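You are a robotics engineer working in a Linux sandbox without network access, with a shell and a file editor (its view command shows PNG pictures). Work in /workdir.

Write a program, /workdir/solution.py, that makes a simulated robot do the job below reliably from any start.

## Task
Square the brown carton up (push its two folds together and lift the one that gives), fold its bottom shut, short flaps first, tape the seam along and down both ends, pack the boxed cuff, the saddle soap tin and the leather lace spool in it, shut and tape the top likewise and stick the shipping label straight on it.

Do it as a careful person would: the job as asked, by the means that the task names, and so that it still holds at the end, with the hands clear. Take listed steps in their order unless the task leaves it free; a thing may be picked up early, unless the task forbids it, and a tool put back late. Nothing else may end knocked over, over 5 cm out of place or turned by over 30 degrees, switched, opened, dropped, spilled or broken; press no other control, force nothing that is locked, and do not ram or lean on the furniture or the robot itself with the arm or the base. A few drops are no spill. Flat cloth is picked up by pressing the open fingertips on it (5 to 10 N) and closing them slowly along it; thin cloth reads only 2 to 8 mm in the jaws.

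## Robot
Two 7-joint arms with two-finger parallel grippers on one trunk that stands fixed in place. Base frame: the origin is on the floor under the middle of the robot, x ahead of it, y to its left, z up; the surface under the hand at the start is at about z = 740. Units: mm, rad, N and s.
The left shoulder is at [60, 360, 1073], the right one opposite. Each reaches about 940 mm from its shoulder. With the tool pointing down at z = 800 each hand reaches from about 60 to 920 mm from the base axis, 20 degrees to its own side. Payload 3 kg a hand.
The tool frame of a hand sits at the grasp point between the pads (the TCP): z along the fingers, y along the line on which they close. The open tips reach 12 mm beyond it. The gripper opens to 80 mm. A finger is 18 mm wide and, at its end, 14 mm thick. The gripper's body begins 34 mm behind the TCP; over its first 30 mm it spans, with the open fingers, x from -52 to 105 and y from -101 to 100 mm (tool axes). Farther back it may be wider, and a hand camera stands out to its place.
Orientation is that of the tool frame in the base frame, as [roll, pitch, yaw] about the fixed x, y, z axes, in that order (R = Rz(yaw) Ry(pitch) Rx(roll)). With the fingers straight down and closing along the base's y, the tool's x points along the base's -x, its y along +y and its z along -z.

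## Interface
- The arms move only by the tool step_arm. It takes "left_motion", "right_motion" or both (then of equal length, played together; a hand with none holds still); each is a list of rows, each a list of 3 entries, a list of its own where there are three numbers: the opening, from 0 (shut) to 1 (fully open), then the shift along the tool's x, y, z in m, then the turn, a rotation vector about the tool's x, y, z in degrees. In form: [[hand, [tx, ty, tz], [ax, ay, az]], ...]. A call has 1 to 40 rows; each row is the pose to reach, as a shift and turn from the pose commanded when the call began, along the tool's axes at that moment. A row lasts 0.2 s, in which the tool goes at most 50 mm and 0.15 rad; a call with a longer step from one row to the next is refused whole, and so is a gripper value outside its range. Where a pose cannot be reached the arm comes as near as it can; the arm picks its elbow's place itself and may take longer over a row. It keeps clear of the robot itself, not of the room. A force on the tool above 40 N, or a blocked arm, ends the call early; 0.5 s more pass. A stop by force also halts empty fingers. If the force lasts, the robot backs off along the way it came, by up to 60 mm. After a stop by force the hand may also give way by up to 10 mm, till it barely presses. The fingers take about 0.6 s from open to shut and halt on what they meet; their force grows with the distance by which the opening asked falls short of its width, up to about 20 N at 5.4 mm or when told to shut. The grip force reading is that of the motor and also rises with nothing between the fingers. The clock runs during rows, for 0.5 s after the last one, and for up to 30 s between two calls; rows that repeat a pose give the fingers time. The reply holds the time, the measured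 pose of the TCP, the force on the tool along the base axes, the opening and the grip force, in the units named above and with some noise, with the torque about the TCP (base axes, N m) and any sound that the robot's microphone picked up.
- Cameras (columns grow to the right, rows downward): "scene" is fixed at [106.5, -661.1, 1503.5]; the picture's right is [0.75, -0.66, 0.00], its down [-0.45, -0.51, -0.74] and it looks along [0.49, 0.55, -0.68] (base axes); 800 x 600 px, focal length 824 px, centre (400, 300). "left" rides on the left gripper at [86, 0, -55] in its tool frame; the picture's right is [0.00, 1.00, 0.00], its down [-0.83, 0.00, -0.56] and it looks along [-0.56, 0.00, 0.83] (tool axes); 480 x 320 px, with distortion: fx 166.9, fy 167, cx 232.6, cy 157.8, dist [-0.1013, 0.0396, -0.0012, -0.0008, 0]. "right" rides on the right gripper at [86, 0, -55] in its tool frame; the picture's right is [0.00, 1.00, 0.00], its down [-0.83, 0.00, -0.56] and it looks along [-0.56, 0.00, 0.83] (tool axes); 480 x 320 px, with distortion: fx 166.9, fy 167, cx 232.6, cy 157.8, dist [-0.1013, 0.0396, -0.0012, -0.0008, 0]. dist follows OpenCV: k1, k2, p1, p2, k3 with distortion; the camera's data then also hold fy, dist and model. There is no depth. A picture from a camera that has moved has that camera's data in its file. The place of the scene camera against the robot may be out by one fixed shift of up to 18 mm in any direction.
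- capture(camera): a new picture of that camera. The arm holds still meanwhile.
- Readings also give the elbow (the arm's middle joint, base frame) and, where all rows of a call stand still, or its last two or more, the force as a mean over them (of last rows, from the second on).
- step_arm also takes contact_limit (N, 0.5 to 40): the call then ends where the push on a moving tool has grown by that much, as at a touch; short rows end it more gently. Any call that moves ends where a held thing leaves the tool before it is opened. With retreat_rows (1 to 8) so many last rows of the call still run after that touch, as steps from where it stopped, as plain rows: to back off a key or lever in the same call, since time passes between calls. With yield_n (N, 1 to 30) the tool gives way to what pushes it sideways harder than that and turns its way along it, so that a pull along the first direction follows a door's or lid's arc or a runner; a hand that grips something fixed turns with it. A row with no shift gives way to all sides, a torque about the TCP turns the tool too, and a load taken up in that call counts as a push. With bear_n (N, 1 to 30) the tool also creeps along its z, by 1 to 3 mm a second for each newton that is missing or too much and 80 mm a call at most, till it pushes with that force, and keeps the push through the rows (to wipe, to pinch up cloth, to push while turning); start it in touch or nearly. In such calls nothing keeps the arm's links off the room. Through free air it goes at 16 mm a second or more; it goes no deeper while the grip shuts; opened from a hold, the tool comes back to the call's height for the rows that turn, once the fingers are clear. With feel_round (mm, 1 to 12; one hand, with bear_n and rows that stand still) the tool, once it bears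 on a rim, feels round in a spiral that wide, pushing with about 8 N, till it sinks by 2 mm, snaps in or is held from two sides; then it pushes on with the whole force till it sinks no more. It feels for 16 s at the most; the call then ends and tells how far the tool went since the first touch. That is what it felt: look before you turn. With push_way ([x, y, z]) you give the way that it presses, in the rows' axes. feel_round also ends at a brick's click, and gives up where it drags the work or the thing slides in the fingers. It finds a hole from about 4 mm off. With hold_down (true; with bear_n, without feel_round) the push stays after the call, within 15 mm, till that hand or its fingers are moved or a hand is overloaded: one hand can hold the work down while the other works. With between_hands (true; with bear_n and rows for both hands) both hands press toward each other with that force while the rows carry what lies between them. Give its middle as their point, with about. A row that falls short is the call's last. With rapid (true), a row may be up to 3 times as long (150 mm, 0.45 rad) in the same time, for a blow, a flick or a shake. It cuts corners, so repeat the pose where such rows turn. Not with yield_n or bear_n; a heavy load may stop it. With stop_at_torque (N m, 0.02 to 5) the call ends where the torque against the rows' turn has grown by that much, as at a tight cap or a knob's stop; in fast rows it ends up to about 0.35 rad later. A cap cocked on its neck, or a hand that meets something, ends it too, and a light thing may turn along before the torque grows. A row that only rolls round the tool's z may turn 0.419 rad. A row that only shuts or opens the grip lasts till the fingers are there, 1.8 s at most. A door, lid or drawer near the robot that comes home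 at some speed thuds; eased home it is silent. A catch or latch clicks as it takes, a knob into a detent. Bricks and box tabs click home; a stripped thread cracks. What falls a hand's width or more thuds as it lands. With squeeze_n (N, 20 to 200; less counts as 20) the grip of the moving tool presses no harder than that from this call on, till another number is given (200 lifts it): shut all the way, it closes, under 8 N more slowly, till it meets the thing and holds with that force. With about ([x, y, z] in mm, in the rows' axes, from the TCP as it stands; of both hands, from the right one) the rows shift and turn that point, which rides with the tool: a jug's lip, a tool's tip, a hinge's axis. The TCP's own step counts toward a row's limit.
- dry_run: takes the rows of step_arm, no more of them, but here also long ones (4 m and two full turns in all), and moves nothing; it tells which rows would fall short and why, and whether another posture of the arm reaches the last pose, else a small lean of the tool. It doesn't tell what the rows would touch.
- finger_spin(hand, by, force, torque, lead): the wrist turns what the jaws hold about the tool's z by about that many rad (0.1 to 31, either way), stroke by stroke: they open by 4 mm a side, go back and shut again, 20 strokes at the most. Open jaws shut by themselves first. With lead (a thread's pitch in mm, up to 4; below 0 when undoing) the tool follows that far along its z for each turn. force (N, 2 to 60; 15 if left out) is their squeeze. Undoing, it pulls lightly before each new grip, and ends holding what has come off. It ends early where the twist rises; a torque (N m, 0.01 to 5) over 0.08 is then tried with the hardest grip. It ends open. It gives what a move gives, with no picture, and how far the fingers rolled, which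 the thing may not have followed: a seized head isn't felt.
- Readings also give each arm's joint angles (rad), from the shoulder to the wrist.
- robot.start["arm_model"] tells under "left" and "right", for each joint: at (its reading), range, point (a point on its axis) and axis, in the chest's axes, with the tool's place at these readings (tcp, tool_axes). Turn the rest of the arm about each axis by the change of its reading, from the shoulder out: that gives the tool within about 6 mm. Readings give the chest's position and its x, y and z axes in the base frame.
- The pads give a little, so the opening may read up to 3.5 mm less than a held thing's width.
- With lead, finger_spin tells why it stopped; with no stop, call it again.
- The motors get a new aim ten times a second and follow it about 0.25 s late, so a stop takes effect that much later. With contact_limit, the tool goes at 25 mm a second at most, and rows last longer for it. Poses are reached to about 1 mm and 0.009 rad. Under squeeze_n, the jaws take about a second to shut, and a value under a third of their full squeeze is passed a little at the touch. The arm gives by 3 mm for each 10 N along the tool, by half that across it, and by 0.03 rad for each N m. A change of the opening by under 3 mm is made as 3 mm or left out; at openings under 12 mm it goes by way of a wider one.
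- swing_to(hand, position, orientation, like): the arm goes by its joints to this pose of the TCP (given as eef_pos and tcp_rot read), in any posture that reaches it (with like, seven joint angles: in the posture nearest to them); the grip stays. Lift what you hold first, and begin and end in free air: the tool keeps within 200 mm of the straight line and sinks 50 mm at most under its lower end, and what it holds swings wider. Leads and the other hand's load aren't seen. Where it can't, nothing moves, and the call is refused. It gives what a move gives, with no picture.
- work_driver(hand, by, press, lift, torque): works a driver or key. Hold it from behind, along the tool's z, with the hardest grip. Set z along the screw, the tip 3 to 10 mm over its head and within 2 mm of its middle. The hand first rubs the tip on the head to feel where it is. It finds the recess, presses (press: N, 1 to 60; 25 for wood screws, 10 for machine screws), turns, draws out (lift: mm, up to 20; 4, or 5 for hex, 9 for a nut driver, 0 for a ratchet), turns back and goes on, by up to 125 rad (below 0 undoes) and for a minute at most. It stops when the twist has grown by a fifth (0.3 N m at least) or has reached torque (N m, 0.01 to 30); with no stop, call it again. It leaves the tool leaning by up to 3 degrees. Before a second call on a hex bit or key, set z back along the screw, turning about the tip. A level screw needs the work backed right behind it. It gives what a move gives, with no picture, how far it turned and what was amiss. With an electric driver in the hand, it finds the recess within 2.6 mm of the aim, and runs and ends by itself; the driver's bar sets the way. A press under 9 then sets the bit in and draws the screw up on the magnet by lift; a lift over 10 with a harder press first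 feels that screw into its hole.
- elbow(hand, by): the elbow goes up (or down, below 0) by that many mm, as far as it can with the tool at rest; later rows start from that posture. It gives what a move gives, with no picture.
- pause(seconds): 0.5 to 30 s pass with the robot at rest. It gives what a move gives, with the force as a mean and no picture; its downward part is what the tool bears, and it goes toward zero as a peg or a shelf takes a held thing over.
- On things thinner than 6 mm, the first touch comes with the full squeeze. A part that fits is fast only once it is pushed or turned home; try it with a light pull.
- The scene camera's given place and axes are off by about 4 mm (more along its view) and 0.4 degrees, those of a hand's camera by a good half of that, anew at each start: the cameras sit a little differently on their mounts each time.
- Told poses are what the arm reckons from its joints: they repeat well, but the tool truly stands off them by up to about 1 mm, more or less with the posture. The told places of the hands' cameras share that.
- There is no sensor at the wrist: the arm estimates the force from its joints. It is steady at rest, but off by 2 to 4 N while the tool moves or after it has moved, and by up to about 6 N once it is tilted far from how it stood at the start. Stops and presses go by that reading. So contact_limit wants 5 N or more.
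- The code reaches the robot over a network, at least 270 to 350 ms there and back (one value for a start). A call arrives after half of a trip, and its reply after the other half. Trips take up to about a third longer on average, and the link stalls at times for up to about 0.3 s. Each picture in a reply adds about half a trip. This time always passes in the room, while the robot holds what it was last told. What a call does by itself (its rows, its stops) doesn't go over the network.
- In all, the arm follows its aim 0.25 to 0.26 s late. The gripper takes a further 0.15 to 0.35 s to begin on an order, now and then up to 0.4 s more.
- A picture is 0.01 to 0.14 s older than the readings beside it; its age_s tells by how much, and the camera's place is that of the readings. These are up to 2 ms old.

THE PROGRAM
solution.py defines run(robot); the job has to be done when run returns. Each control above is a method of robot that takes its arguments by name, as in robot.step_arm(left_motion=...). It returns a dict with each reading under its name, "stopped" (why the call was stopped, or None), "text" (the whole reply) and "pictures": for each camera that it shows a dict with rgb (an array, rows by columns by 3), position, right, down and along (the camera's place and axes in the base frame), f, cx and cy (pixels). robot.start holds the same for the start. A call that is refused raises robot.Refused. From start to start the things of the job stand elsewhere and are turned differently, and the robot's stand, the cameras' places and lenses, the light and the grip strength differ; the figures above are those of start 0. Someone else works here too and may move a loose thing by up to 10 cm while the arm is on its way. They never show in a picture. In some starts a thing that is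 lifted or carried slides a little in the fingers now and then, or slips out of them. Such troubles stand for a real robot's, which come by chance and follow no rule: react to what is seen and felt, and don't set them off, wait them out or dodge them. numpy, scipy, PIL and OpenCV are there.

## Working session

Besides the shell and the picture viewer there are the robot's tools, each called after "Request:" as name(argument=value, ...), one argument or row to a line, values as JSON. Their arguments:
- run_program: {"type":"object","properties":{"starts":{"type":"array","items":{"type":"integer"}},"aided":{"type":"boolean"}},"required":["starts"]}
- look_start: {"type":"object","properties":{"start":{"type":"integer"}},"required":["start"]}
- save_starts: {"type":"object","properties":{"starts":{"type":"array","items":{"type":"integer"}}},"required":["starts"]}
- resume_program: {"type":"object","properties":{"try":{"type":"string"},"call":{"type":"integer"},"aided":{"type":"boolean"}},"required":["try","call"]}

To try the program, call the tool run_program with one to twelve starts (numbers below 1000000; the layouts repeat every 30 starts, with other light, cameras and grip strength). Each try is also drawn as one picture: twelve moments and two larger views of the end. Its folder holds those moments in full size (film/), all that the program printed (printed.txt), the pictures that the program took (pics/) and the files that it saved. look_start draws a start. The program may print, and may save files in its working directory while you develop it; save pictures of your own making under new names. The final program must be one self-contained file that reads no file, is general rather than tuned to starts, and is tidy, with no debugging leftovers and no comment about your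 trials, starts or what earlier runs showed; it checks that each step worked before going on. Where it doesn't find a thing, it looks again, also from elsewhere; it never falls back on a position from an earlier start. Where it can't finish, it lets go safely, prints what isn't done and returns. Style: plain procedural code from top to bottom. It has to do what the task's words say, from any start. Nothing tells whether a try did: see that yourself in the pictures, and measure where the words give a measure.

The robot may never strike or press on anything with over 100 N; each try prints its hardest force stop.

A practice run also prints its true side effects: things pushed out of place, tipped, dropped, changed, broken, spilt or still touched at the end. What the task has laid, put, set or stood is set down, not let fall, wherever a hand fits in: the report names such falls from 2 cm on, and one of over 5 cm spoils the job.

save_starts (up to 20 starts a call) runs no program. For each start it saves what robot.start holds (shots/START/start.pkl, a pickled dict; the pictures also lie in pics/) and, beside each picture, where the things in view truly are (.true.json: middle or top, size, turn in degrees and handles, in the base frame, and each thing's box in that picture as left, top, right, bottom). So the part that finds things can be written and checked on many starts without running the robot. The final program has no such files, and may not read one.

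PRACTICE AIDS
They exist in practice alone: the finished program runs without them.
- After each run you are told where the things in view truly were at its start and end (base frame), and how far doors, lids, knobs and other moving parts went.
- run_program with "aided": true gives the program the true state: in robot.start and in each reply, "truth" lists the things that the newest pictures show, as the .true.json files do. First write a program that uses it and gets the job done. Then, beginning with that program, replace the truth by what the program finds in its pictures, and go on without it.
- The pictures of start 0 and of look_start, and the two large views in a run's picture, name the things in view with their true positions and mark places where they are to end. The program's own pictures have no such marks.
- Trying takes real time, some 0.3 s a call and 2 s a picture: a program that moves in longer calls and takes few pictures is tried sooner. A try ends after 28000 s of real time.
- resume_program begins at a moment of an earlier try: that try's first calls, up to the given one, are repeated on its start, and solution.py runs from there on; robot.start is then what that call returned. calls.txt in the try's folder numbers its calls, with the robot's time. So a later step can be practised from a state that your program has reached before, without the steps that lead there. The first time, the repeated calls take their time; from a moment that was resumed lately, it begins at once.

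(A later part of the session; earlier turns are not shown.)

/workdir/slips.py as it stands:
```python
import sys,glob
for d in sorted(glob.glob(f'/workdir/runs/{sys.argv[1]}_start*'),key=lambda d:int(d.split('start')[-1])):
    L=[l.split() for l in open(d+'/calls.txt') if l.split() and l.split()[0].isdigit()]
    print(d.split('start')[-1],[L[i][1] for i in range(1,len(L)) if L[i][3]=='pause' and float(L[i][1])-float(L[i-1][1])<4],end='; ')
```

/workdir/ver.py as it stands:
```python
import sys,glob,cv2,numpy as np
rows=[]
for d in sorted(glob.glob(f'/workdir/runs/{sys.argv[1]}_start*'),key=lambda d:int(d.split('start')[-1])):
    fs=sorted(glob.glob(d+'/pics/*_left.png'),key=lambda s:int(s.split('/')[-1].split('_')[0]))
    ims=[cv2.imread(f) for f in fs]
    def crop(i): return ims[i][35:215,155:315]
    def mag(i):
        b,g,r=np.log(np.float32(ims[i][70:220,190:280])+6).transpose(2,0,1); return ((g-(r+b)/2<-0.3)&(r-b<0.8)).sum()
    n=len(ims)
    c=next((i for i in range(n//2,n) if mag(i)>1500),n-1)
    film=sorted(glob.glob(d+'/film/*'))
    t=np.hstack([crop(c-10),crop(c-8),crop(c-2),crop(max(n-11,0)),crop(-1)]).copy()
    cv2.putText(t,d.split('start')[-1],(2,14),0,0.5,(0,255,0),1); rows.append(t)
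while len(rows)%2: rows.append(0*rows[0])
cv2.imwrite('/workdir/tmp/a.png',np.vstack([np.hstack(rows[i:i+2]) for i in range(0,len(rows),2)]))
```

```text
truly, parts that move: brown carton back top flap turns from 90 (shut) to 0 (open) degrees: 0 at the start, -66.6 to 90.4 on the way, 90.2 at the end; brown carton back wall turns from 90 (shut) to 0 (open) degrees: 178 at the start, 45 to 178 on the way, 92.5 at the end; brown carton front top flap turns from 90 (shut) to 0 (open) degrees: 0 at the start, -66.4 to 90.4 on the way, 90.3 at the end; brown carton left top flap turns from 90 (shut) to 0 (open) degrees: 0 at the start, -0.9 to 146.7 on the way, 90 at the end; brown carton back bottom flap turns from 90 (shut) to 0 (open) degrees: 0 at the start, 0 to 90.3 on the way, 90 at the end; brown carton left wall turns from 90 (shut) to 0 (open) degrees: 2 at the start, 2 to 135 on the way, 87.5 at the end; brown carton left bottom flap turns from 90 (shut) to 0 (open) degrees: 0 at the start, 0 to 150.5 on the way, 89.7 at the end; brown carton front bottom flap turns from 90 (shut) to 0 (open) degrees: 0 at the start, 0 to 90.4 on the way, 90 at the end
The carton is packed, taped and labelled.

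start 518: the program ran to its end; ended at 1540 s after 680 calls; force stops 0; side effects: none; picture: runs/130_start518/film.png
truly, at the start (base frame, mm): brown carton middle [447.0, -18.0, 742.0], turned -62.0 degrees; boxed cuff middle [341.0, 300.0, 758.0], turned -2.0 degrees; brown carton inside top [407.0, -39.0, 818.0], turned -62.0 degrees; saddle soap tin middle [650.0, 80.0, 753.0], turned -26.0 degrees; leather lace spool middle [461.0, 230.0, 758.0], turned 23.0 degrees; shipping label middle [572.0, -375.0, 815.0], turned -64.0 degrees; label feeder middle [595.0, -364.0, 777.0], turned -64.0 degrees; brown carton back wall middle [518.0, -150.0, 751.0], turned to 178.0 degrees (shut 90.0, open 0.0); brown carton back top flap middle [596.0, -108.0, 751.0], turned to 0.0 degrees (shut 90.0, open 0.0); brown carton back bottom flap middle [440.0, -192.0, 751.0], turned to 0.0 degrees (shut 90.0, open 0.0); carton leaflet middle [827.0, -89.0, 873.0], turned -89.0 degrees; card bundle middle [790.0, 375.0, 761.0], turned -90.0 degrees; brown carton front top flap middle [525.0, 24.0, 742.0], turned to 0.0 degrees (shut 90.0, open 0.0); red tape gun middle [379.0, -452.0, 769.0], turned 92.0 degrees; brown carton left wall middle [432.0, 8.0, 748.0], turned to 2.0 degrees (shut 90.0, open 0.0); brown carton front bottom flap middle [368.0, -60.0, 742.0], turned to 0.0 degrees (shut 90.0, open 0.0)
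truly, at the end (base frame, mm): brown carton middle [499.0, -7.0, 792.0], turned -179.0 degrees; shipping label middle [495.0, 35.0, 845.0], turned -90.0 degrees; red tape gun middle [381.0, -456.0, 769.0], turned 93.0 degrees; label feeder middle [595.0, -364.0, 777.0], turned -64.0 degrees; brown carton back top flap middle [491.0, 109.0, 843.0], turned to 90.2 degrees (shut 90.0, open 0.0); brown carton back wall middle [490.0, 147.0, 792.0], turned to 92.5 degrees (shut 90.0, open 0.0); brown carton right top flap middle [426.0, 71.0, 838.0], turned to 91.8 degrees (shut 90.0, open 0.0); brown carton left top flap middle [563.0, 70.0, 839.0], turned to 90.5 degrees (shut 90.0, open 0.0); brown carton right wall middle [388.0, 69.0, 792.0], turned to 87.5 degrees (shut 90.0, open 0.0); brown carton front top flap middle [498.0, 32.0, 843.0], turned to 90.3 degrees (shut 90.0, open 0.0)
truly, parts that move: brown carton back wall turns from 90 (shut) to 0 (open) degrees: 178 at the start, 45 to 178 on the way, 92.5 at the end; brown carton back top flap turns from 90 (shut) to 0 (open) degrees: 0 at the start, -66.8 to 90.4 on the way, 90.2 at the end; brown carton back bottom flap turns from 90 (shut) to 0 (open) degrees: 0 at the start, -0.1 to 90.4 on the way, 90 at the end; brown carton front top flap turns from 90 (shut) to 0 (open) degrees: 0 at the start, -66.9 to 90.4 on the way, 90.3 at the end; brown carton left wall turns from 90 (shut) to 0 (open) degrees: 2 at the start, 2 to 135 on the way, 87.5 at the end; brown carton front bottom flap turns from 90 (shut) to 0 (open) degrees: 0 at the start, 0 to 90.4 on the way, 90 at the end; brown carton left top flap turns from 90 (shut) to 0 (open) degrees: 0 at the start, -1.5 to 149.3 on the way, 90.5 at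 the end; brown carton left bottom flap turns from 90 (shut) to 0 (open) degrees: 0 at the start, 0 to 152.6 on the way, 89.7 at the end
The carton is packed, taped and labelled.

start 519: the program ran to its end; ended at 1404 s after 639 calls; force stops 0; side effects: none; picture: runs/130_start519/film.png
truly, at the start (base frame, mm): boxed cuff middle [351.0, 421.0, 758.0], turned 177.0 degrees; brown carton inside top [366.0, 137.0, 818.0], turned -87.0 degrees; saddle soap tin middle [606.0, 291.0, 753.0], turned 74.0 degrees; leather lace spool middle [384.0, 312.0, 758.0], turned 78.0 degrees; shipping label middle [545.0, -349.0, 815.0], turned -94.0 degrees; carton leaflet middle [712.0, 1.0, 873.0], turned -88.0 degrees; brown carton back top flap middle [506.0, -7.0, 751.0], turned to 0.0 degrees (shut 90.0, open 0.0); brown carton left wall middle [409.0, 169.0, 748.0], turned to 2.0 degrees (shut 90.0, open 0.0); brown carton left top flap middle [494.0, 173.0, 748.0], turned to 0.0 degrees (shut 90.0, open 0.0); brown carton left bottom flap middle [324.0, 165.0, 748.0], turned to 0.0 degrees (shut 90.0, open 0.0); brown carton front top flap middle [499.0, 143.0, 742.0], turned to 0.0 degrees (shut 90.0, open 0.0); brown carton front bottom flap middle [322.0, 135.0, 742.0], turned to 0.0 degrees (shut 90.0, open 0.0); brown carton back wall middle [417.0, -11.0, 751.0], turned to 178.0 degrees (shut 90.0, open 0.0); label feeder middle [571.0, -351.0, 777.0], turned -94.0 degrees; brown carton back bottom flap middle [329.0, -15.0, 751.0], turned to 0.0 degrees (shut 90.0, open 0.0)
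truly, at the end (base frame, mm): brown carton middle [437.0, -3.0, 792.0], turned 179.0 degrees; shipping label middle [437.0, 44.0, 845.0], turned -90.0 degrees; red tape gun middle [388.0, -309.0, 769.0], turned 83.0 degrees; label feeder middle [571.0, -351.0, 777.0], turned -94.0 degrees; brown carton back top flap middle [432.0, 113.0, 843.0], turned to 90.3 degrees (shut 90.0, open 0.0); brown carton back wall middle [433.0, 151.0, 792.0], turned to 92.4 degrees (shut 90.0, open 0.0); brown carton right top flap middle [366.0, 76.0, 836.0], turned to 95.0 degrees (shut 90.0, open 0.0); brown carton left top flap middle [504.0, 72.0, 839.0], turned to 90.6 degrees (shut 90.0, open 0.0); brown carton front top flap middle [438.0, 35.0, 843.0], turned to 90.3 degrees (shut 90.0, open 0.0); brown carton right wall middle [328.0, 75.0, 792.0], turned to 87.6 degrees (shut 90.0, open 0.0)
truly, parts that move: brown carton back top flap turns from 90 (shut) to 0 (open) degrees: 0 at the start, -67.5 to 90.4 on the way, 90.3 at the end; brown carton left wall turns from 90 (shut) to 0 (open) degrees: 2 at the start, 2 to 135 on the way, 87.6 at the end; brown carton left top flap turns from 90 (shut) to 0 (open) degrees: 0 at the start, 0 to 149.1 on the way, 90.6 at the end; brown carton left bottom flap turns from 90 (shut) to 0 (open) degrees: 0 at the start, 0 to 152.9 on the way, 89.7 at the end; brown carton front top flap turns from 90 (shut) to 0 (open) degrees: 0 at the start, -66.8 to 90.4 on the way, 90.3 at the end; brown carton front bottom flap turns from 90 (shut) to 0 (open) degrees: 0 at the start, 0 to 90.4 on the way, 90 at the end; brown carton back wall turns from 90 (shut) to 0 (open) degrees: 178 at the start, 45 to 178 on the way, 92.4 at the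 end; brown carton back bottom flap turns from 90 (shut) to 0 (open) degrees: 0 at the start, -0.2 to 90.3 on the way, 90 at the end
The carton is packed, taped and labelled.
```

```bash
cd /workdir && python ver.py 130 && python slips.py 130; cmp solution.py tmp/final_128.py && echo SAME; python - <<'E'
from PIL import Image
print(Image.open('/workdir/tmp/a.png').size)
E
grep -n -i "force\|stopped" runs/130_start510/calls.txt | head
```

```text
508 ['1158.3']; 509 ['119.4', '186.1']; 510 []; 511 []; 512 ['913.3']; 513 ['865.9', '1155.5']; 514 []; 515 []; 516 []; 517 []; 518 ['884.7', '903.9']; 519 []; SAME
(1600, 1080)
```

View /workdir/tmp/a.png

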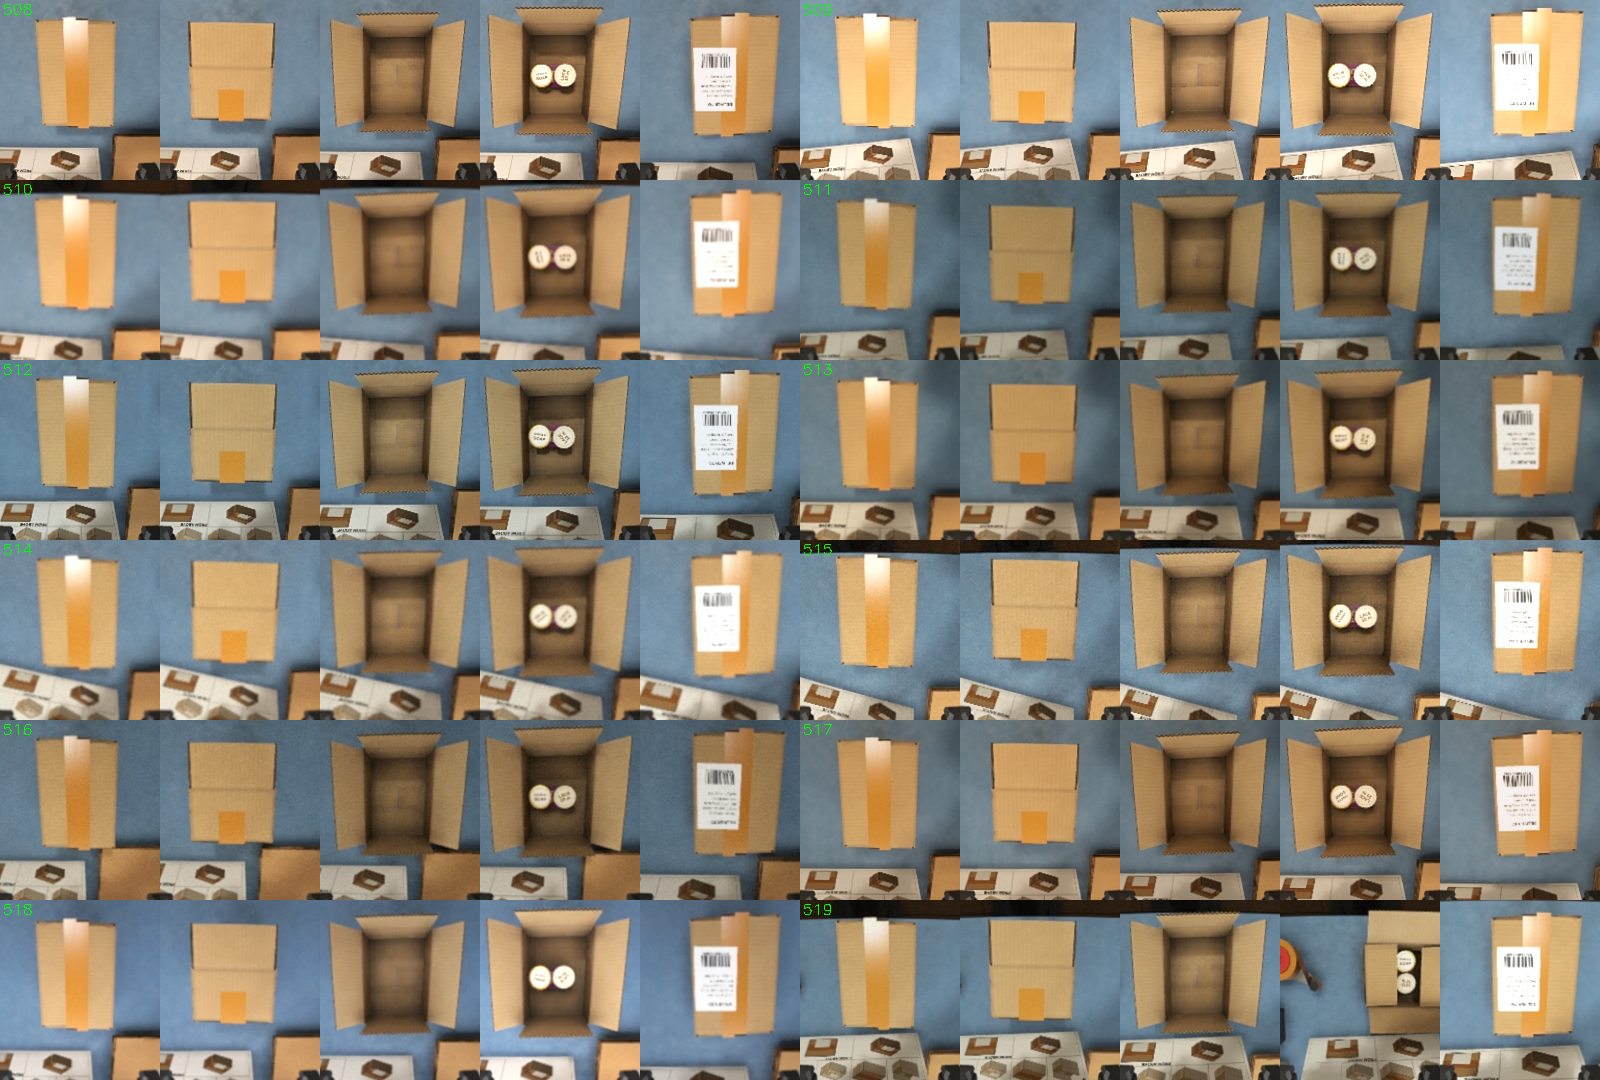

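```bash
cd /workdir && cat slips.py; echo ----; cat ver.py; echo ----; ls runs/130_start509; head -c 1500 runs/130_start509/calls.txt; echo; cat runs/130_start509/printed.txt
```

```text
import sys,glob
for d in sorted(glob.glob(f'/workdir/runs/{sys.argv[1]}_start*'),key=lambda d:int(d.split('start')[-1])):
    L=[l.split() for l in open(d+'/calls.txt') if l.split() and l.split()[0].isdigit()]
    print(d.split('start')[-1],[L[i][1] for i in range(1,len(L)) if L[i][3]=='pause' and float(L[i][1])-float(L[i-1][1])<4],end='; ')
----
import sys,glob,cv2,numpy as np
rows=[]
for d in sorted(glob.glob(f'/workdir/runs/{sys.argv[1]}_start*'),key=lambda d:int(d.split('start')[-1])):
    fs=sorted(glob.glob(d+'/pics/*_left.png'),key=lambda s:int(s.split('/')[-1].split('_')[0]))
    ims=[cv2.imread(f) for f in fs]
    def crop(i): return ims[i][35:215,155:315]
    def mag(i):
        b,g,r=np.log(np.float32(ims[i][70:220,190:280])+6).transpose(2,0,1); return ((g-(r+b)/2<-0.3)&(r-b<0.8)).sum()
    n=len(ims)
    c=next((i for i in range(n//2,n) if mag(i)>1500),n-1)
    film=sorted(glob.glob(d+'/film/*'))
    t=np.hstack([crop(c-10),crop(c-8),crop(c-2),crop(max(n-11,0)),crop(-1)]).copy()
    cv2.putText(t,d.split('start')[-1],(2,14),0,0.5,(0,255,0),1); rows.append(t)
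while len(rows)%2: rows.append(0*rows[0])
cv2.imwrite('/workdir/tmp/a.png',np.vstack([np.hstack(rows[i:i+2]) for i in range(0,len(rows),2)]))
----
calls.txt
film
film.png
pics
printed.txt
solution.py
1 1.1 s step_arm
2 3.4 s swing_to
3 4.7 s step_arm
4 5.0 s capture
5 6.7 s step_arm
6 9.0 s swing_to
7 13.2 s step_arm
8 15.2 s step_arm
9 15.6 s capture
10 17.1 s step_arm
11 20.7 s swing_to
12 21.9 s step_arm
13 22.2 s capture
14 25.5 s swing_to
15 28.3 s step_arm
16 28.6 s capture
17 31.1 s step_arm
18 32.7 s swing_to
19 34.7 s step_arm
20 35.1 s capture
21 37.4 s step_arm
22 40.0 s swing_to
23 42.1 s step_arm
24 42.4 s capture
25 45.2 s swing_to
26 47.2 s step_arm
27 47.5 s capture
28 49.8 s swing_to
29 51.0 s step_arm
30 51.4 s capture
31 54.6 s swing_to
32 56.4 s step_arm
33 56.8 s capture
34 59.9 s step_arm
35 62.4 s swing_to
36 64.5 s step_arm
37 64.8 s capture
38 67.3 s step_arm
39 69.7 s swing_to
40 72.3 s step_arm
41 72.7 s capture
42 76.4 s swing_to
43 78.8 s step_arm
44 79.1 s capture
45 80.5 s step_arm
46 83.6 s step_arm
47 86.7 s step_arm
48 88.3 s step_arm
49 90.3 s step_arm
50 92.5 s step_arm
51 94.7 s step_arm
52 97.3 s step_arm
53 98.9 s step_arm
54 99.2 s capture
55 101.0 s step_arm
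56 103.6 s swing_to
57 105.2 s step_arm
58 105.5 s capture
59 107.0 s step_arm
60 110.0 s step_arm
61 112.7 s step_arm
62 114.3 s step_arm
63 117.6 s step_arm
64 119.4 s pause
65 121.9 s step_arm
66 123.8 s swing_to
67 125.8 s step_arm
68 127.0 s step_arm
69 127.4 s capture
70 130.8 s swing_to
71 133.6 s step_arm
72 134.0 s capture
73 136.3 s step_arm
74 138.4 s swing_to
75 140.4 s step_arm
76 140.7 s capture
77 142.2 s step_arm
78 145.0 s swing_to
79 147.5 s step_arm
80 147.9 
The carton is packed, taped and labelled.
```

```bash
cd /workdir && grep -n "pause" solution.py; python - <<'E'
import glob,cv2,numpy as np
rows=[]
for s in (516,518,519):
    d=f'/workdir/runs/130_start{s}'
    fs=sorted(glob.glob(d+'/pics/*_left.png'),key=lambda s:int(s.split('/')[-1].split('_')[0]))
    n=len(fs)
    sel=fs[n-26:n-6]
    t=[]
    for f in sel:
        im=cv2.imread(f)[50:230,155:315].copy()
        cv2.putText(im,f'{s}:'+f.split('/')[-1].split('_')[0],(2,14),0,0.45,(0,255,0),1); t.append(im)
    rows+= [np.hstack(t[:10]),np.hstack(t[10:])]
cv2.imwrite('/workdir/tmp/b.png',np.vstack(rows))
E
for p in "508 1158.3" "509 119.4" "509 186.1" "512 913.3" "513 865.9" "513 1155.5" "518 884.7" "518 903.9"; do set -- $p; echo "== $p"; grep -B3 -A4 " $2 s pause" runs/130_start$1/calls.txt | tr '\n' '|'; echo; done
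```

```text
248:    take_in(robot.pause(seconds=seconds))
== 508 1158.3
509 1154.2 s step_arm|510 1154.5 s capture|511 1156.4 s step_arm|512 1158.3 s pause|513 1161.5 s step_arm|514 1163.0 s step_arm|515 1163.3 s capture|516 1164.7 s step_arm|
== 509 119.4
61 112.7 s step_arm|62 114.3 s step_arm|63 117.6 s step_arm|64 119.4 s pause|65 121.9 s step_arm|66 123.8 s swing_to|67 125.8 s step_arm|68 127.0 s step_arm|
== 509 186.1
97 180.6 s step_arm|98 182.2 s step_arm|99 184.3 s step_arm|100 186.1 s pause|101 188.8 s step_arm|102 190.6 s swing_to|103 193.2 s step_arm|104 194.5 s step_arm|
== 512 913.3
422 906.9 s step_arm|423 909.6 s step_arm|424 911.5 s step_arm|425 913.3 s pause|426 916.2 s step_arm|427 917.4 s step_arm|428 918.8 s step_arm|429 919.1 s capture|
== 513 865.9
399 859.9 s step_arm|400 862.6 s step_arm|401 864.1 s step_arm|402 865.9 s pause|403 869.0 s step_arm|404 870.1 s step_arm|405 871.5 s step_arm|406 871.8 s capture|
== 513 1155.5
519 1151.2 s step_arm|520 1151.6 s capture|521 1153.6 s step_arm|522 1155.5 s pause|523 1158.3 s step_arm|524 1158.6 s capture|525 1161.0 s step_arm|526 1164.1 s swing_to|
== 518 884.7
406 878.5 s step_arm|407 881.2 s step_arm|408 882.9 s step_arm|409 884.7 s pause|410 887.8 s step_arm|411 889.0 s step_arm|412 890.4 s step_arm|413 890.8 s capture|
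== 518 903.9
416 898.3 s step_arm|417 900.0 s step_arm|418 902.1 s step_arm|419 903.9 s pause|420 906.6 s step_arm|421 908.3 s step_arm|422 911.3 s swing_to|423 914.4 s step_arm|
```

View /workdir/tmp/b.png

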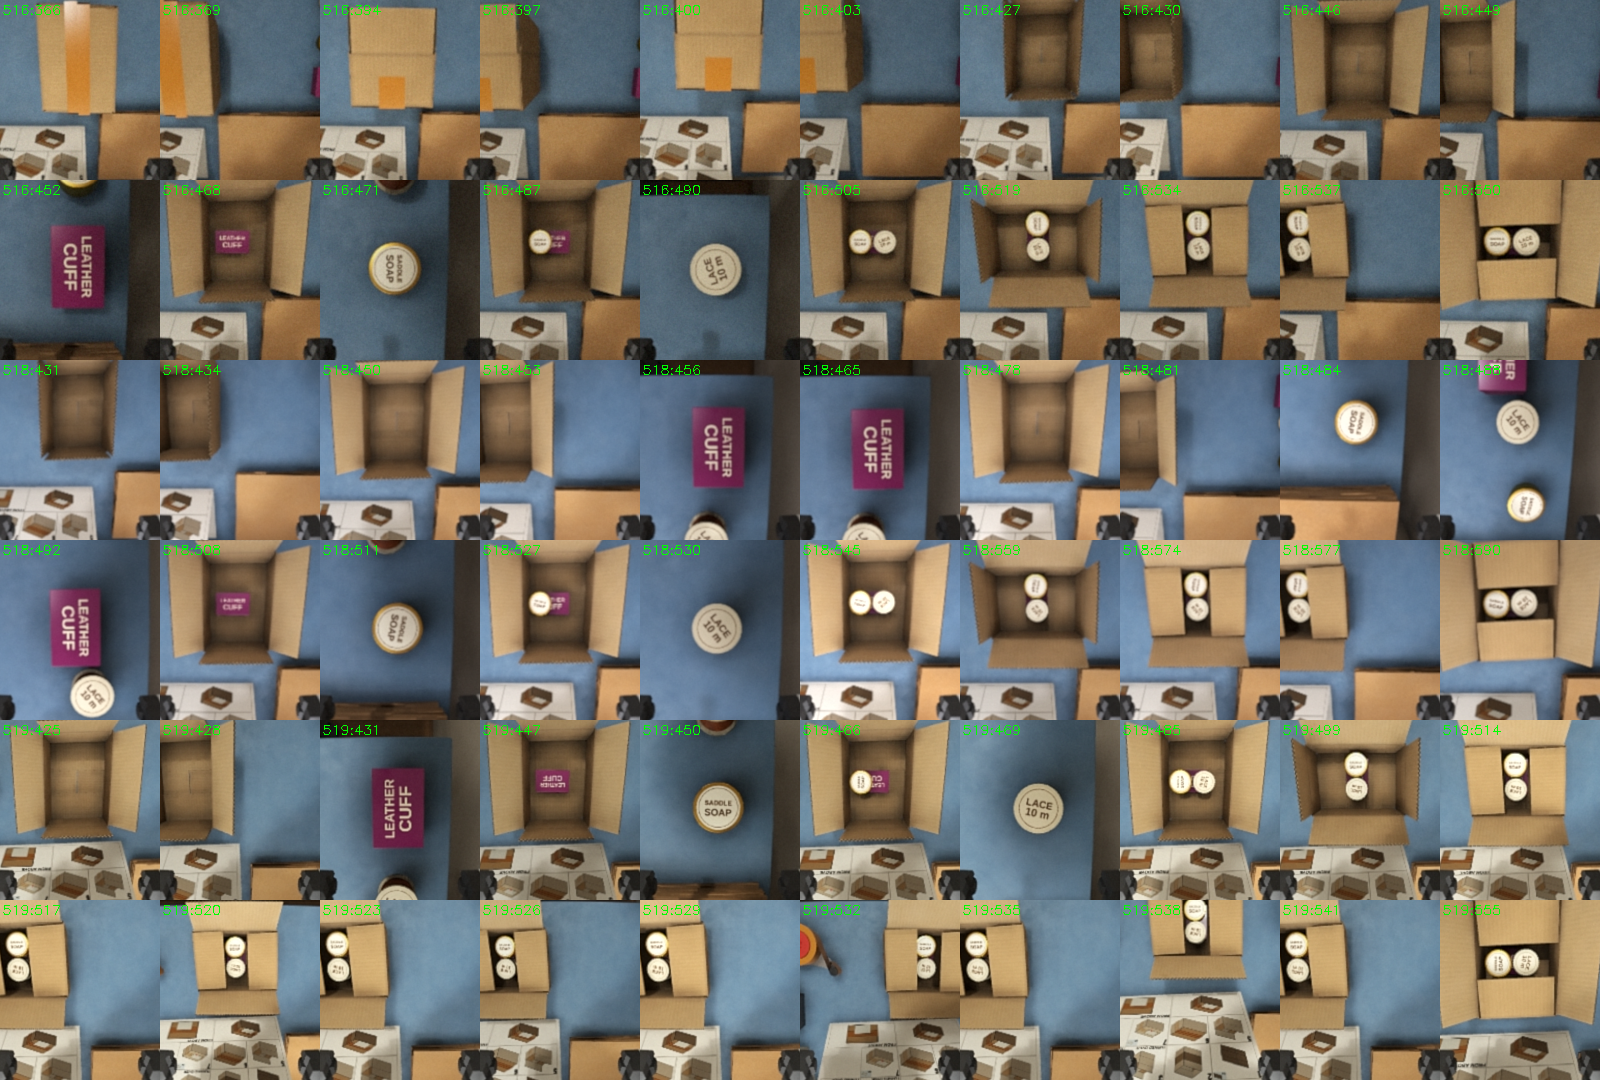

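```bash
cd /workdir && sed -n 240,252p solution.py; grep -n "wait(\|rest(" solution.py | head -40
```

```text
def touch(hand, goal, push=6):
    """Move slowly toward the goal. Tells whether the hand met something on the way."""
    return not go(hand, goal, step=2.5, contact_limit=push)


def wait(seconds):
    take_in(robot.pause(seconds=seconds))


def need(condition, complaint):
    if not condition:
222:                wait(1)  # the jaws take a moment to shut on nothing
247:def wait(seconds):
979:    wait(12)
1146:    wait(25)
1161:    wait(8)
1180:    wait(8)
```

```bash
cd /workdir && sed -n 205,238p solution.py; python slips.py 128; echo; python - <<'E'
import glob,cv2,numpy as np,re
rows=[]
for run,s,call in ((130,508,512),(130,509,64),(130,509,100),(130,512,425),(130,513,402),(130,513,522),(130,518,409),(130,518,419)):
    d=f'/workdir/runs/{run}_start{s}'
    fs=sorted(glob.glob(d+'/pics/*.png'),key=lambda s:int(s.split('/')[-1].split('_')[0]))
    caps=[int(l.split()[0]) for l in open(d+'/calls.txt') if len(l.split())>3 and l.split()[3]=='capture']
    fs=[f for f in fs if int(f.split('/')[-1].split('_')[0])>0]
    k=sum(c<call for c in caps)
    print(s,call,len(caps),len(fs),k)
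    t=[]
    for f in fs[max(k-1,0):k+2]:
        im=cv2.resize(cv2.imread(f),(264,176))
        cv2.putText(im,f'{s}:'+f.split('/')[-1][:-4],(2,14),0,0.45,(0,255,0),1); t.append(im)
    rows.append(np.hstack(t))
cv2.imwrite('/workdir/tmp/b.png',np.vstack([np.hstack(rows[i:i+2]) for i in range(0,8,2)]))
E
```

```text
    rows = rows_through(ways, step, turn)
    rows = {hand: rows[hand] + rows[hand][-1:] * rest for hand in rows}
    for first in range(0, len(rows[next(iter(rows))]), 40):
        motions = {}
        for hand in rows:
            p0, R0, _ = aim[hand]
            motions[hand + "_motion"] = [
                [float(opening), (R0.T @ (p - p0) / 1000).tolist(),
                 Rotation.from_matrix(R0.T @ R).as_rotvec(degrees=True).tolist()]
                for p, R, opening in rows[hand][first:first + 40]]
        reply = take_in(robot.step_arm(**motions, **options))
        for hand in rows:
            aim[hand] = rows[hand][first:first + 40][-1]
        fell_short = "out of reach" in reply["text"] and any(
            np.linalg.norm(place(hand) - aim[hand][0]) > 12 for hand in rows)
        if reply["stopped"] or fell_short:
            if "left the tool" in str(reply["stopped"]):
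                wait(1)  # the jaws take a moment to shut on nothing
            for hand in rows:
                stay(hand)
            return False
    return True


def go(hand, *points, **options):
    return move({hand: points}, **options)


def together(pairs, **options):
    """Move both hands through waypoints given as (left, right) pairs."""
    return move(dict(zip(HANDS, zip(*pairs))), **options)


def grip(hand, opening):
453 []; 454 []; 455 []; 456 []; 457 []; 458 []; 460 []; 461 []; 462 ['572.1']; 463 []; 464 []; 465 []; 
508 512 85 85 71
509 64 90 90 14
509 100 90 90 20
512 425 86 86 63
513 402 91 91 58
513 522 91 91 73
518 409 90 90 59
518 419 90 90 60
```

View /workdir/tmp/b.png

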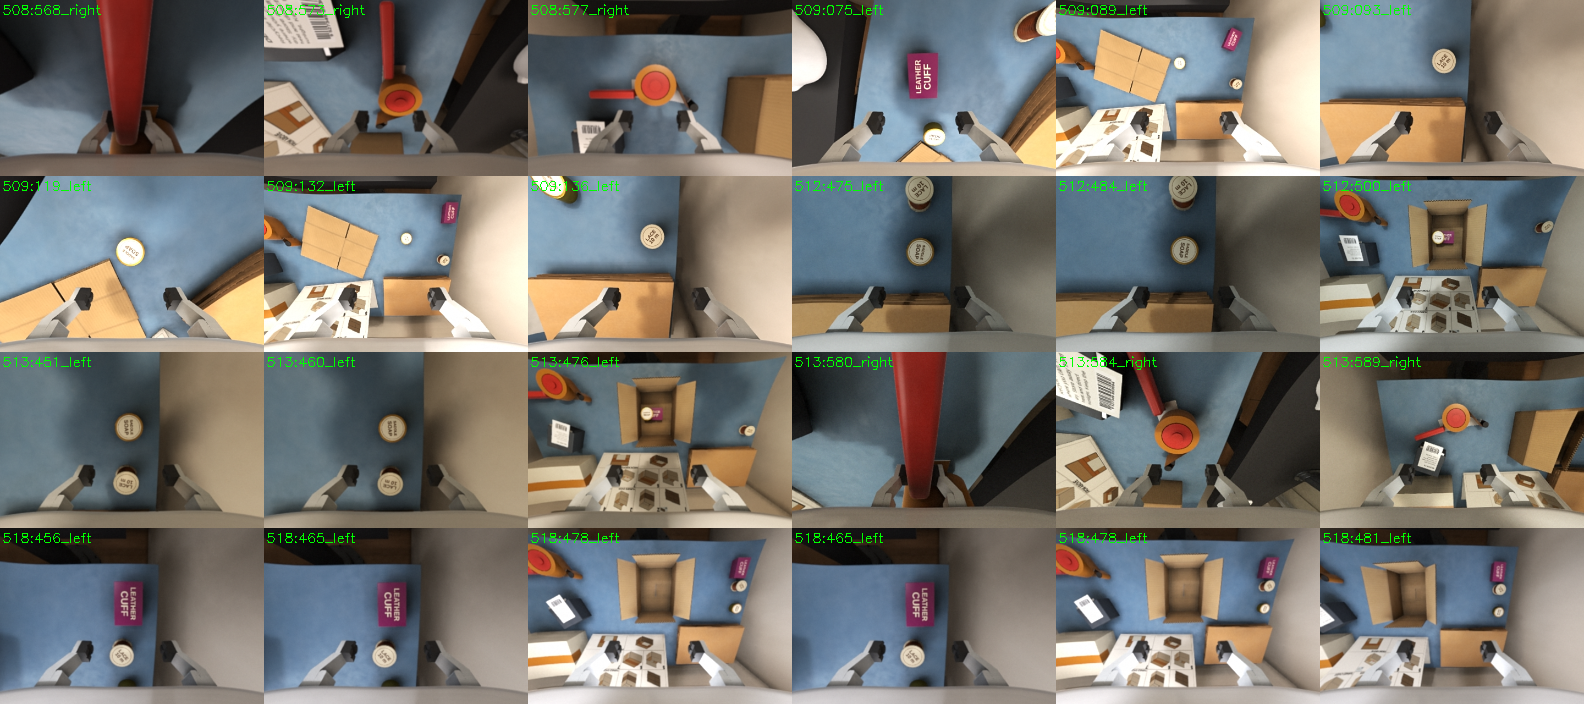

